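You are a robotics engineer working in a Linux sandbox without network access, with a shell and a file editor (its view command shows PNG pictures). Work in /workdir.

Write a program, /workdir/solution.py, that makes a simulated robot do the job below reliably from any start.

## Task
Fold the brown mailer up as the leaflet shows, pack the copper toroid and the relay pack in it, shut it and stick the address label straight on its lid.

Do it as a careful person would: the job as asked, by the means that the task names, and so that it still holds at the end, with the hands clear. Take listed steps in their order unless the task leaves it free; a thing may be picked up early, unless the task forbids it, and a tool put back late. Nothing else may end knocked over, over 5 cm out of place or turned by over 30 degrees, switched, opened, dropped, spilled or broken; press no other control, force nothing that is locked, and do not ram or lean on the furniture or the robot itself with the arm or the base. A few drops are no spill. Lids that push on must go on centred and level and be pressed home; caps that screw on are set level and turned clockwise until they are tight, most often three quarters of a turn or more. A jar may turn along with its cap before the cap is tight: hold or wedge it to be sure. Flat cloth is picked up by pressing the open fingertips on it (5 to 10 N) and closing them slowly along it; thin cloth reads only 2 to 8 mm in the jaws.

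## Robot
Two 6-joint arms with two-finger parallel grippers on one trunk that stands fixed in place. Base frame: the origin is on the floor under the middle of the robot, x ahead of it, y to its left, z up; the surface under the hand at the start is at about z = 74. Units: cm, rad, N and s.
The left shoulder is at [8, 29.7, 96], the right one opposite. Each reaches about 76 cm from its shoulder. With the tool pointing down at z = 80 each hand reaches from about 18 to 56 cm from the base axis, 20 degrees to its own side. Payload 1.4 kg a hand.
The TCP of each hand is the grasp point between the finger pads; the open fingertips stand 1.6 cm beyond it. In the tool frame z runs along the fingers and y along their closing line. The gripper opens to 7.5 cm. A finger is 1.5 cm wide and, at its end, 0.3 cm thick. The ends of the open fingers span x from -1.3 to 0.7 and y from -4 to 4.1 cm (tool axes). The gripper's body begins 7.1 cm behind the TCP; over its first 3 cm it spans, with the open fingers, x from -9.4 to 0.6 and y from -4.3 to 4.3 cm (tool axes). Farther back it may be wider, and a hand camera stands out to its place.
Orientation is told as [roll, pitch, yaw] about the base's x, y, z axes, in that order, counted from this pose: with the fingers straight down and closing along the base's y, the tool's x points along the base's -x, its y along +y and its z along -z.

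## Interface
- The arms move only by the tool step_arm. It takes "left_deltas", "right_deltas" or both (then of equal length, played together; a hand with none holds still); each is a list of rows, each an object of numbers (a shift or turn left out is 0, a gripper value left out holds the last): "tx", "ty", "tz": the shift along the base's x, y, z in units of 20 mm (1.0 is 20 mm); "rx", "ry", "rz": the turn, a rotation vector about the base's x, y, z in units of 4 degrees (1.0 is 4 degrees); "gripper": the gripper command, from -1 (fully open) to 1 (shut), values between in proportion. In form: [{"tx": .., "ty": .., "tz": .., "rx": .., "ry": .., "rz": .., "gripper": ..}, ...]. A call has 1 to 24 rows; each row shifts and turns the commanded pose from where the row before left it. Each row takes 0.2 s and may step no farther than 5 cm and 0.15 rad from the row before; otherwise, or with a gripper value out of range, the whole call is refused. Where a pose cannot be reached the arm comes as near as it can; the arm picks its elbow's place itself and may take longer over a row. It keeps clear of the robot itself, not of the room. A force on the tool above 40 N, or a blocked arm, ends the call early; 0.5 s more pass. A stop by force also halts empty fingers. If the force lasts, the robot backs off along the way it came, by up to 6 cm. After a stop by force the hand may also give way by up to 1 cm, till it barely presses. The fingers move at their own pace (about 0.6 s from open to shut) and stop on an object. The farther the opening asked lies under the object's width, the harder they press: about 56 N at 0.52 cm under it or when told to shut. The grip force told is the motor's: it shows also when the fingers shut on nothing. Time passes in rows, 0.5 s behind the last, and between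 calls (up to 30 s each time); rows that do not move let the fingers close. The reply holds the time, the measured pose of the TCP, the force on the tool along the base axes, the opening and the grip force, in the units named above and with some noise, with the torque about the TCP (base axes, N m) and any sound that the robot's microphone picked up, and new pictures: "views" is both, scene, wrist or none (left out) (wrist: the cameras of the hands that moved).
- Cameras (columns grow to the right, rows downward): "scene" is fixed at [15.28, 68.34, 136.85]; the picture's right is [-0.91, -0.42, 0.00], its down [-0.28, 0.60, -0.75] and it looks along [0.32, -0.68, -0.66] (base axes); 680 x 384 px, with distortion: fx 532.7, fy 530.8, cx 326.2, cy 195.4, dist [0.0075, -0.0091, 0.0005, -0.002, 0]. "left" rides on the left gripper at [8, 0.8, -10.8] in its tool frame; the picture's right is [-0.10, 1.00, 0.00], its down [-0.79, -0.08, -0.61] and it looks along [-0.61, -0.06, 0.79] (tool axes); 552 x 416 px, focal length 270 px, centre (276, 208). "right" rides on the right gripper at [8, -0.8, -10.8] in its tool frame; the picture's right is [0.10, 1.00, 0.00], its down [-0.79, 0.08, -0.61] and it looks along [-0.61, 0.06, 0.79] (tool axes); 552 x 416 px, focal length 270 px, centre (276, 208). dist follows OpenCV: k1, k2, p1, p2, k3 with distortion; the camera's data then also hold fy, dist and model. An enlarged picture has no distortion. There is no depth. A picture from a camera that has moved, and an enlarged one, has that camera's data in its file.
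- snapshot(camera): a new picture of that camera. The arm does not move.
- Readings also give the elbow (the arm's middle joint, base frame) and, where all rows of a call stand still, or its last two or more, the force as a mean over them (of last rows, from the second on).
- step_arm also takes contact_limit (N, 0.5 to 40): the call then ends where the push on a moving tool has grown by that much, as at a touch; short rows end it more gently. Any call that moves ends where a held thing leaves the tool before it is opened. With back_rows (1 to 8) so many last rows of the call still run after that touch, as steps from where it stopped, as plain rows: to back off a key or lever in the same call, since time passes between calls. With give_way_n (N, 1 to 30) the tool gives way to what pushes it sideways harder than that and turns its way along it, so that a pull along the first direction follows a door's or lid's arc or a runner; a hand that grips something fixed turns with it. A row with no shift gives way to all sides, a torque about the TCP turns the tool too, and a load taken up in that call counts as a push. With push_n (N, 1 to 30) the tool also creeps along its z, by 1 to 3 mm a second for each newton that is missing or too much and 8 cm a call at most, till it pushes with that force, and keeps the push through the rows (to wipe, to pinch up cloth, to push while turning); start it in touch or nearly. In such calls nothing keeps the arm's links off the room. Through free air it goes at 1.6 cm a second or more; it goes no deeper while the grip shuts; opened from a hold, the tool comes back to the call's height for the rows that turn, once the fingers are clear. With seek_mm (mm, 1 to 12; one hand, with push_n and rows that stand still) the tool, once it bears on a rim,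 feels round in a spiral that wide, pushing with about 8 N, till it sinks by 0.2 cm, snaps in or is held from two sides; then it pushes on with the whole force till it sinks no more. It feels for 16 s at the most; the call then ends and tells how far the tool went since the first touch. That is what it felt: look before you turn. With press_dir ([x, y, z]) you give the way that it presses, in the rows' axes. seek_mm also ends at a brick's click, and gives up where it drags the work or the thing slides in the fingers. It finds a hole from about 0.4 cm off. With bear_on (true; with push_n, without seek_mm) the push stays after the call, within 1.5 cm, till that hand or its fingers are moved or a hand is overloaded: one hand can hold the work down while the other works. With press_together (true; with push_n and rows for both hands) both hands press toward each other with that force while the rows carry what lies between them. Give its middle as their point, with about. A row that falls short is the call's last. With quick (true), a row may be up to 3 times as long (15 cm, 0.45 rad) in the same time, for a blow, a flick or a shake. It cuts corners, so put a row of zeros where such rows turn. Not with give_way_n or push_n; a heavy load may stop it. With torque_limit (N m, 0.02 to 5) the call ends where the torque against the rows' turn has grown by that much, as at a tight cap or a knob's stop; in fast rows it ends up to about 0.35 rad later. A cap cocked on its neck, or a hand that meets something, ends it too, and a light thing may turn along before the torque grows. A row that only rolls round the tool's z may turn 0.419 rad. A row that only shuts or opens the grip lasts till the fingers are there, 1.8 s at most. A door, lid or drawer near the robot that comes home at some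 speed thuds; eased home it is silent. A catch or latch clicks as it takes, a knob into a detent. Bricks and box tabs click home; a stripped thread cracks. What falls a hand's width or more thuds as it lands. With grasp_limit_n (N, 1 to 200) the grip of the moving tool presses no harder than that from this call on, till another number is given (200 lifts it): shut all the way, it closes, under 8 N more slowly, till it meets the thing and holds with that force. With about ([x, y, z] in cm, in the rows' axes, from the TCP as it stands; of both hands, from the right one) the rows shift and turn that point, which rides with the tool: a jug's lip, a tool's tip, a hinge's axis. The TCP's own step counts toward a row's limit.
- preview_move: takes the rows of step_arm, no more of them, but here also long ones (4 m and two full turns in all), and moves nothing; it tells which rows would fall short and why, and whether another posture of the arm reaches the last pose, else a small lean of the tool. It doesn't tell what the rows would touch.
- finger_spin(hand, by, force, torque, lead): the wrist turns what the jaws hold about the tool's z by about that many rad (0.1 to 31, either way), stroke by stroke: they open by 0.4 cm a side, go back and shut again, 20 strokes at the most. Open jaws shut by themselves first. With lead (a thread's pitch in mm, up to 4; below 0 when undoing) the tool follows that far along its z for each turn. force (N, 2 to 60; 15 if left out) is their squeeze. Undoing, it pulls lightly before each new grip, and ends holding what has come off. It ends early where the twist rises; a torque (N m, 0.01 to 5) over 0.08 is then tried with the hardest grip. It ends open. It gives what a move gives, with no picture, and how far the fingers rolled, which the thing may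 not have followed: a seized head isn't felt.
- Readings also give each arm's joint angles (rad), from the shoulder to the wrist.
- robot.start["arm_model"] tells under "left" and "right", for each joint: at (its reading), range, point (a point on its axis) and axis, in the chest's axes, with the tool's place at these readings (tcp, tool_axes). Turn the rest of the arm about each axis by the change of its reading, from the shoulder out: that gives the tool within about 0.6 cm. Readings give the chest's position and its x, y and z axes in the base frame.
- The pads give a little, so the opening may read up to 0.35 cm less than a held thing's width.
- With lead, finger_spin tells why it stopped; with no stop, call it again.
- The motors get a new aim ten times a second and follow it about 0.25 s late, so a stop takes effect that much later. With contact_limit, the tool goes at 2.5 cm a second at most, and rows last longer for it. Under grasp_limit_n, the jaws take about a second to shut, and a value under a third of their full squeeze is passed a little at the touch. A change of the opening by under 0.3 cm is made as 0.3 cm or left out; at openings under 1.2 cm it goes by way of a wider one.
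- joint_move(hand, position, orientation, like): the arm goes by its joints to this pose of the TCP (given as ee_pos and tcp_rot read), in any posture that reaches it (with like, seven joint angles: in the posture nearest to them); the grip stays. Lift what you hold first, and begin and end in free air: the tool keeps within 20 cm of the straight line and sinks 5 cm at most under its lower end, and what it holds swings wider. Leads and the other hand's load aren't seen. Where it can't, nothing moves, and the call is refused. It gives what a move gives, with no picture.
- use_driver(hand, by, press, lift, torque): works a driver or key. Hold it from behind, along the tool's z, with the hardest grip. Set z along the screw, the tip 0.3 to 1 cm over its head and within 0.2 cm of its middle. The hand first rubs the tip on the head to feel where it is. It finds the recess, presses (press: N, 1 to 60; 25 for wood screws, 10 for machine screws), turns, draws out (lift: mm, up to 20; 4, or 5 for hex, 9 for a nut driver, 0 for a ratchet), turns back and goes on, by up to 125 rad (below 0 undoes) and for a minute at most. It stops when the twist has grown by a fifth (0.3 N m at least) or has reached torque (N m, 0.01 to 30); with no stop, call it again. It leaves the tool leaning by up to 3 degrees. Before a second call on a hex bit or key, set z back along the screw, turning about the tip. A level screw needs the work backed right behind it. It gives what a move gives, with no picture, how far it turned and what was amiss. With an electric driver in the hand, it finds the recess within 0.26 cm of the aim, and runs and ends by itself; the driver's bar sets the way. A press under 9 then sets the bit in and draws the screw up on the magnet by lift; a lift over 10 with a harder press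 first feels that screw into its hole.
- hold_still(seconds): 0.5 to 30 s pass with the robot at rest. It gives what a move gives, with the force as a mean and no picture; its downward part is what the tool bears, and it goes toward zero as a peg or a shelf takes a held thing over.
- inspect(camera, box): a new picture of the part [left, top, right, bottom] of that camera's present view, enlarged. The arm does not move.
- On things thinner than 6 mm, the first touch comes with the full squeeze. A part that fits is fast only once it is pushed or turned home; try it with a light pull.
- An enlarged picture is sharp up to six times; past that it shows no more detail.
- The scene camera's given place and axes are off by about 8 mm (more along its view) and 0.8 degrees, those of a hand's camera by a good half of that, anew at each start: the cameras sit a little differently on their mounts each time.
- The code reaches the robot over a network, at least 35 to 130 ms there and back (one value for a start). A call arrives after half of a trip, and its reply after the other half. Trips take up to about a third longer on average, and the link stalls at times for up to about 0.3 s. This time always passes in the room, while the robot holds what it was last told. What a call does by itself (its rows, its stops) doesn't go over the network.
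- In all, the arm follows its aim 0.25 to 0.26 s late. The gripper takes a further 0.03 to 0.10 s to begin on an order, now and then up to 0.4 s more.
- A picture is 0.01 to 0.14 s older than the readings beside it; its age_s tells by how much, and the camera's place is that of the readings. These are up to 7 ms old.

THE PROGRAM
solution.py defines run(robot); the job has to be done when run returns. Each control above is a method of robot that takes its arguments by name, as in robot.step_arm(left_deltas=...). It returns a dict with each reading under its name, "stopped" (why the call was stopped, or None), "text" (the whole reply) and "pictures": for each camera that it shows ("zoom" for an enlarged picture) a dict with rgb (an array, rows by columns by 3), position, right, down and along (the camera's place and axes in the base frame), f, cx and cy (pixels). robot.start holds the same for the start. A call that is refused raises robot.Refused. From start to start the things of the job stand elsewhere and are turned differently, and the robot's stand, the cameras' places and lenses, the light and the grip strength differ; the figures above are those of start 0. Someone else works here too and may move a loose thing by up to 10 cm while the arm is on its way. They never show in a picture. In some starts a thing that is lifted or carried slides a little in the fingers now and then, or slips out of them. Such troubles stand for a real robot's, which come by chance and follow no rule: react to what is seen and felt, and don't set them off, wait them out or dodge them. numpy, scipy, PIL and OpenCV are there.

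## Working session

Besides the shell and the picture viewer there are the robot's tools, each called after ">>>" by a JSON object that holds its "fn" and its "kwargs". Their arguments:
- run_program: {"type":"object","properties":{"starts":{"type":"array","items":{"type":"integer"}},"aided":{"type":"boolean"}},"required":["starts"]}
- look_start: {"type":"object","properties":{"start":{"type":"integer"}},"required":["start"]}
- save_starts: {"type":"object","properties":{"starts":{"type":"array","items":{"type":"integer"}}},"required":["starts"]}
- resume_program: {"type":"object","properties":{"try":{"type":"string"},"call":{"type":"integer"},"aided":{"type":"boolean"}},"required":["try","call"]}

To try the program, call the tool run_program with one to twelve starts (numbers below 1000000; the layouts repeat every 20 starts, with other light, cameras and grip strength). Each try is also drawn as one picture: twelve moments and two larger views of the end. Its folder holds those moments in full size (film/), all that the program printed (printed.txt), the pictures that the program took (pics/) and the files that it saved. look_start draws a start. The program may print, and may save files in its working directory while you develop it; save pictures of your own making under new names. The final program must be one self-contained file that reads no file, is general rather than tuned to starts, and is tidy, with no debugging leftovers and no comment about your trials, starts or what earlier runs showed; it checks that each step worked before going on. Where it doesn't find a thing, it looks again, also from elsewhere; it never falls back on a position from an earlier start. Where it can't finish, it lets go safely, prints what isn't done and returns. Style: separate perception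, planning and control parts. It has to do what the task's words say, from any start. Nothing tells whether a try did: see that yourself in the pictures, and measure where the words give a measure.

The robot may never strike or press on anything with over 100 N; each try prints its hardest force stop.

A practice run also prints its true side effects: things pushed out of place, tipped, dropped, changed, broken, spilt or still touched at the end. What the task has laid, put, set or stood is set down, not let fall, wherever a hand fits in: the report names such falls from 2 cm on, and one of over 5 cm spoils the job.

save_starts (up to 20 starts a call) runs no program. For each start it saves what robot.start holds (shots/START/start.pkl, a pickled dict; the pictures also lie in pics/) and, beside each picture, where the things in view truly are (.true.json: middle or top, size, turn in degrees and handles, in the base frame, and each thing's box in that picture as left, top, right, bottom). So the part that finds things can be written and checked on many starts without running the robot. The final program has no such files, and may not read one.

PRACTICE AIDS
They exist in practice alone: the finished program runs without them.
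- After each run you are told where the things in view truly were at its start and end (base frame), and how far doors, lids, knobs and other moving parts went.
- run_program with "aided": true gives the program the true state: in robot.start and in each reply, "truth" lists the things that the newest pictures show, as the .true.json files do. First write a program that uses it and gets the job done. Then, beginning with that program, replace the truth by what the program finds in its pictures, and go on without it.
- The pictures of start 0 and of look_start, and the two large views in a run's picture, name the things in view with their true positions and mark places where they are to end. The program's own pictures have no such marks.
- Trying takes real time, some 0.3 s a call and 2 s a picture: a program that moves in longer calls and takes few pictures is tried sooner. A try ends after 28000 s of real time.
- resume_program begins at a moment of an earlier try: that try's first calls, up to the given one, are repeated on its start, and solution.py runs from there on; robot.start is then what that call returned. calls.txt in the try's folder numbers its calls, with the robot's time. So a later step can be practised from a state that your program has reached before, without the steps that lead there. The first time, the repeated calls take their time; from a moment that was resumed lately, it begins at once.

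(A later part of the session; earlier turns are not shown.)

```bash
cd /workdir
grep -m3 "^   \[" runs/129_start43/out.txt; grep -m2 "^   \[" runs/128_start51/out.txt;  grep -m2 -B1 "fell short" runs/128_start51/out.txt | cut -c1-150; cat src/30_reach.py
```

```text
   [74] left hand out of reach, approached as far as the arm can: row 1 (row 1: the arm would meet the robot's body; s
   [85] left hand out of reach, approached as far as the arm can: row 5 (row 5: the arm would meet the robot's body; s
   [99] left hand out of reach, approached as far as the arm can: row 1 (row 1: the arm would meet the robot's body; s
   [97] left hand out of reach, approached as far as the arm can: row 1 (row 1: the arm would meet the robot's body; s
   [99] left hand out of reach, approached as far as the arm can: row 2 (row 2: the arm would meet the robot's body; s
   [97] left hand out of reach, approached as far as the arm can: row 1 (row 1: the arm would meet the robot's body; s
front: a move fell short
--
   [112] left hand out of reach, approached as far as the arm can: row 1 (row 1: the arm would meet the robot's body; s
front: a move fell short
# ---------------------------------------------------------------- planning: what the arms can reach

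WRIST = vec(-4.4, 0, -16.62)  # where the last two joints' axes meet, in the tool frame


def _between(a, b, count):
    return [np.asarray(a) + (np.asarray(b) - np.asarray(a)) * share for share in np.linspace(0, 1, count)]


def finger_section(back):
    """A finger's extent along the tool's x, and its thickness, so far behind its tip."""
    return -0.55 - 0.87 * back, 0.6, np.interp(back, [0, 2.6, 7], [0.28, 0.65, 2.1])


def _finger_balls():
    balls = []
    for back in (0.3, 1.1, 2.1, 3.3, 4.7, 6.2, 7.7):
        low, high, thickness = finger_section(back)
        radius = max(thickness / 2, 0.3)
        balls += [(x, thickness / 2, TIP - back, radius)
                  for x in np.linspace(low + radius, high - radius, 2 + int((high - low) / 2.2))]
    balls.append((-8.6, 1.1, -6.3, 1.15))
    return np.vstack([np.array(balls) * [1, side, 1, 1] for side in (-1, 1)])


# Balls that cover a hand with shut fingers (x, y, z in the tool frame, and radius); the fingers' come first.
FINGER_BALLS = len(_finger_balls())
HAND_BALLS = np.vstack(
    [_finger_balls()] + [(x, y, -8.2, 1.0) for x in (-8.6, -5.9, -3.2, -0.4) for y in (-3.5, -1.2, 1.2, 3.5)]
    + [(-4.4, 0, -12.5, 3.3), (*WRIST, 4.0)] + _between((1.5, 0, -11.7, 0.9), (8.7, 0, -11.7, 1.7), 4))
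JAW_SIDES = np.sign(HAND_BALLS[:, 1]) * (np.arange(len(HAND_BALLS)) < FINGER_BALLS)


class Postures:
    """Closed-form joint angles of one arm for an array of tool poses, and balls that cover the arm."""

    UPPER, FORE, FORE_SKEW, LINK = 26.4, 25.22, rad(13.76), 7.39

    def __init__(self, kinematics, tools, widths=0.0):
        side = -SIDES[kinematics.hand]
        column, shoulder_z = kinematics.points[0], kinematics.points[1, 2]
        axes, origin = tools[..., :3, :3], tools[..., :3, 3]
        wrist = origin + axes @ WRIST
        away = (wrist - column) * [1, 1, 0]
        distance = np.linalg.norm(away, axis=-1)
        out = away / distance[..., None]
        across = np.cross(Z, out)
        dot = lambda a, b: np.sum(a * b, -1)
        in_plane = lambda angle: out * np.sin(angle)[..., None] + Z * np.cos(angle)[..., None]
        along = axes[..., 2]
        dip = (np.arctan2(dot(along, out), along[..., 2]) + rad(80)) % rad(360) - rad(80)
        link, knuckle = in_plane(dip), in_plane(dip + rad(90))
        r, z = distance - self.LINK * np.sin(dip) - 2.0, wrist[..., 2] - self.LINK * np.cos(dip) - shoulder_z
        bend = np.arccos(np.clip((r ** 2 + z ** 2 - self.UPPER ** 2 - self.FORE ** 2) / (2 * self.UPPER * self.FORE), -1, 1))
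        lift = np.arctan2(r, z) - np.arctan2(self.FORE * np.sin(bend), self.UPPER + self.FORE * np.cos(bend))
        elbow = bend + self.FORE_SKEW
        spin = np.arctan2(-side * dot(axes[..., 0], np.cross(along, knuckle)), dot(axes[..., 0], knuckle))
        self.q = np.stack([-side * np.arctan2(out[..., 1], out[..., 0]), lift, elbow, dip - lift - elbow,
                           np.arccos(np.clip(-side * dot(along, across), -1, 1)), spin], -1)
        low, high = kinematics.limits.T
        self.margin = np.minimum(np.minimum(self.q - low, high - self.q).min(-1), bend - rad(33))

        fourth, fore = wrist - self.LINK * link, in_plane(lift + bend)
        arm = (_between(fourth - 24 * fore, fourth - 5 * fore, 6) + [fourth - 1.1 * across, fourth + 1.1 * across]
               + _between(fourth + 2 * link - 5.2 * knuckle, wrist - 6.2 * knuckle, 3))
        own = HAND_BALLS[:, :3] + (np.asarray(widths)[..., None] / 2 * JAW_SIDES)[..., None] * Y
        hand = origin[..., None, :] + own @ np.swapaxes(axes, -1, -2)
        self.centres = np.concatenate([hand, np.stack(arm, -2)], -2)
        self.radii = np.r_[HAND_BALLS[:, 3], [3.0] * 6, [4.3] * 2, [3.7] * 3]


def clearance(a, b, radii):
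    """Least distance between two sets of balls; leading axes broadcast."""
    apart = np.linalg.norm(a[..., :, None, :] - b[..., None, :, :], axis=-1)
    return (apart - radii[:, None] - radii[None, :]).min((-1, -2))


TIP_CORNERS = np.array([(x, y, TIP) for x in (-0.55, 0.6) for y in (-0.28, 0.28)])
ARM_GAP = 1.5


def tip_corner(axes, direction):
    """The corner of the shut fingertips that lies farthest along a direction."""
    return TIP_CORNERS[np.argmax(TIP_CORNERS @ axes.T @ direction)]


class Block:
    """An obstacle: a box with a pose and half sizes."""

    def __init__(self, place, half):
        self.place, self.half = place, np.asarray(half, float)

    def distance(self, points):
        beyond = np.abs(apply(inv(self.place), points)) - self.half
        return np.linalg.norm(np.maximum(beyond, 0), axis=-1) + np.minimum(beyond.max(-1), 0)


class Room:
    """What the arms have to keep clear of."""

    BEAM = Block(pose((0, 0, 81)), (16.6, 43, 5.3))

    def __init__(self, kinematics, belief):
        self.kinematics, self.belief, self.things = kinematics, belief, {}

    def without(self, *names):
        room = Room(self.kinematics, self.belief)
        room.things = {name: thing for name, thing in self.things.items() if name not in names}
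        return room

    def postures(self, hand, tools, widths=0.0):
        return Postures(self.kinematics[hand], np.asarray(tools), widths)

    def commanded(self, hand, steps):
        """The postures that the motors are sent to for these steps: off by the arm's errors, and farther in a push."""
        arm, tools = self.kinematics[hand], []
        for step, q in zip(steps, self.postures(hand, [step.target for step in steps]).q):
            tool = step.target if step.force is None else arm.chain(q + arm.lead(q, step.force, step.at))[0]
            tools.append(twisted(tool, -self.belief.arm_error(hand, error_basis(arm, q, 0))))
        return self.postures(hand, tools, [step.width or 0 for step in steps])

    def body_leeway(self, hand, postures):
        """For each posture, how far (cm) it stays from the robot's body and from the joints' limits."""
        centres, radii, own = postures.centres, postures.radii, slice(len(HAND_BALLS))
        column = np.linalg.norm((centres[..., own, :] - self.kinematics[hand].points[0])[..., :2], axis=-1)
        return np.minimum.reduce([(self.BEAM.distance(centres) - radii).min(-1), (column - radii[own] - 8).min(-1),
                                  deg(postures.margin) / 5])

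    def leeway(self, hand, postures, card=None):
        """The same, with the table, the things on it and these points of card counted in."""
        centres, radii, body = postures.centres, postures.radii, slice(FINGER_BALLS, None)
        gaps = [self.body_leeway(hand, postures), (centres[..., body, 2] - radii[body] - TABLE_Z).min(-1)]
        gaps += [(block.distance(centres) - radii).min(-1) for block in self.things.values()]
        if card is not None and len(card):
            gaps.append((cKDTree(card).query(centres, distance_upper_bound=9)[0] - radii).min(-1))
        return np.minimum.reduce(gaps)

    def allows(self, hand, stroke, card):
        """Whether a hand can go through these steps."""
        postures = self.postures(hand, [step.target for step in stroke], [step.width or 0 for step in stroke])
        return self.leeway(hand, postures, card).min() > 0.4 and self.body_leeway(hand, self.commanded(hand, stroke)).min() > 0.4
```

```bash
cd /workdir; ls; wc -l src/*
```

```text
an0.py
an1.py
an10.py
an11.py
an12.py
an13.py
an14.py
an15.py
an16.py
an17.py
an18.py
an19.py
an2.py
an20.py
an21.py
an22.py
an23.py
an24.py
an25.py
an26.py
an27.py
an28.py
an29.py
an3.py
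an30.py
an31.py
an32.py
an33.py
an34.py
an35.py
an36.py
an37.py
an38.py
an4.py
an5.py
an6.py
an7.py
an8.py
an9.py
build.py
calfit.py
calmodel.py
coll.pkl
collx.npy
e1.py
exp
geo0.py
kp.py
last.sh
lay.py
mont.py
o.sh
old
pics
reach.py
rect.py
runs
shots
solution.py
src
start0
su.py
sub.py
v
   179 src/00_head.py
    91 src/10_mailer.py
   198 src/20_belief.py
   203 src/21_survey.py
   212 src/22_tracking.py
   141 src/30_reach.py
    95 src/32_routes.py
   217 src/35_strokes.py
   334 src/36_pushes.py
   151 src/37_places.py
   169 src/38_things.py
   225 src/40_control.py
   195 src/45_watching.py
   353 src/50_folding.py
   151 src/55_things.py
   200 src/60_job.py
  3114 total
```

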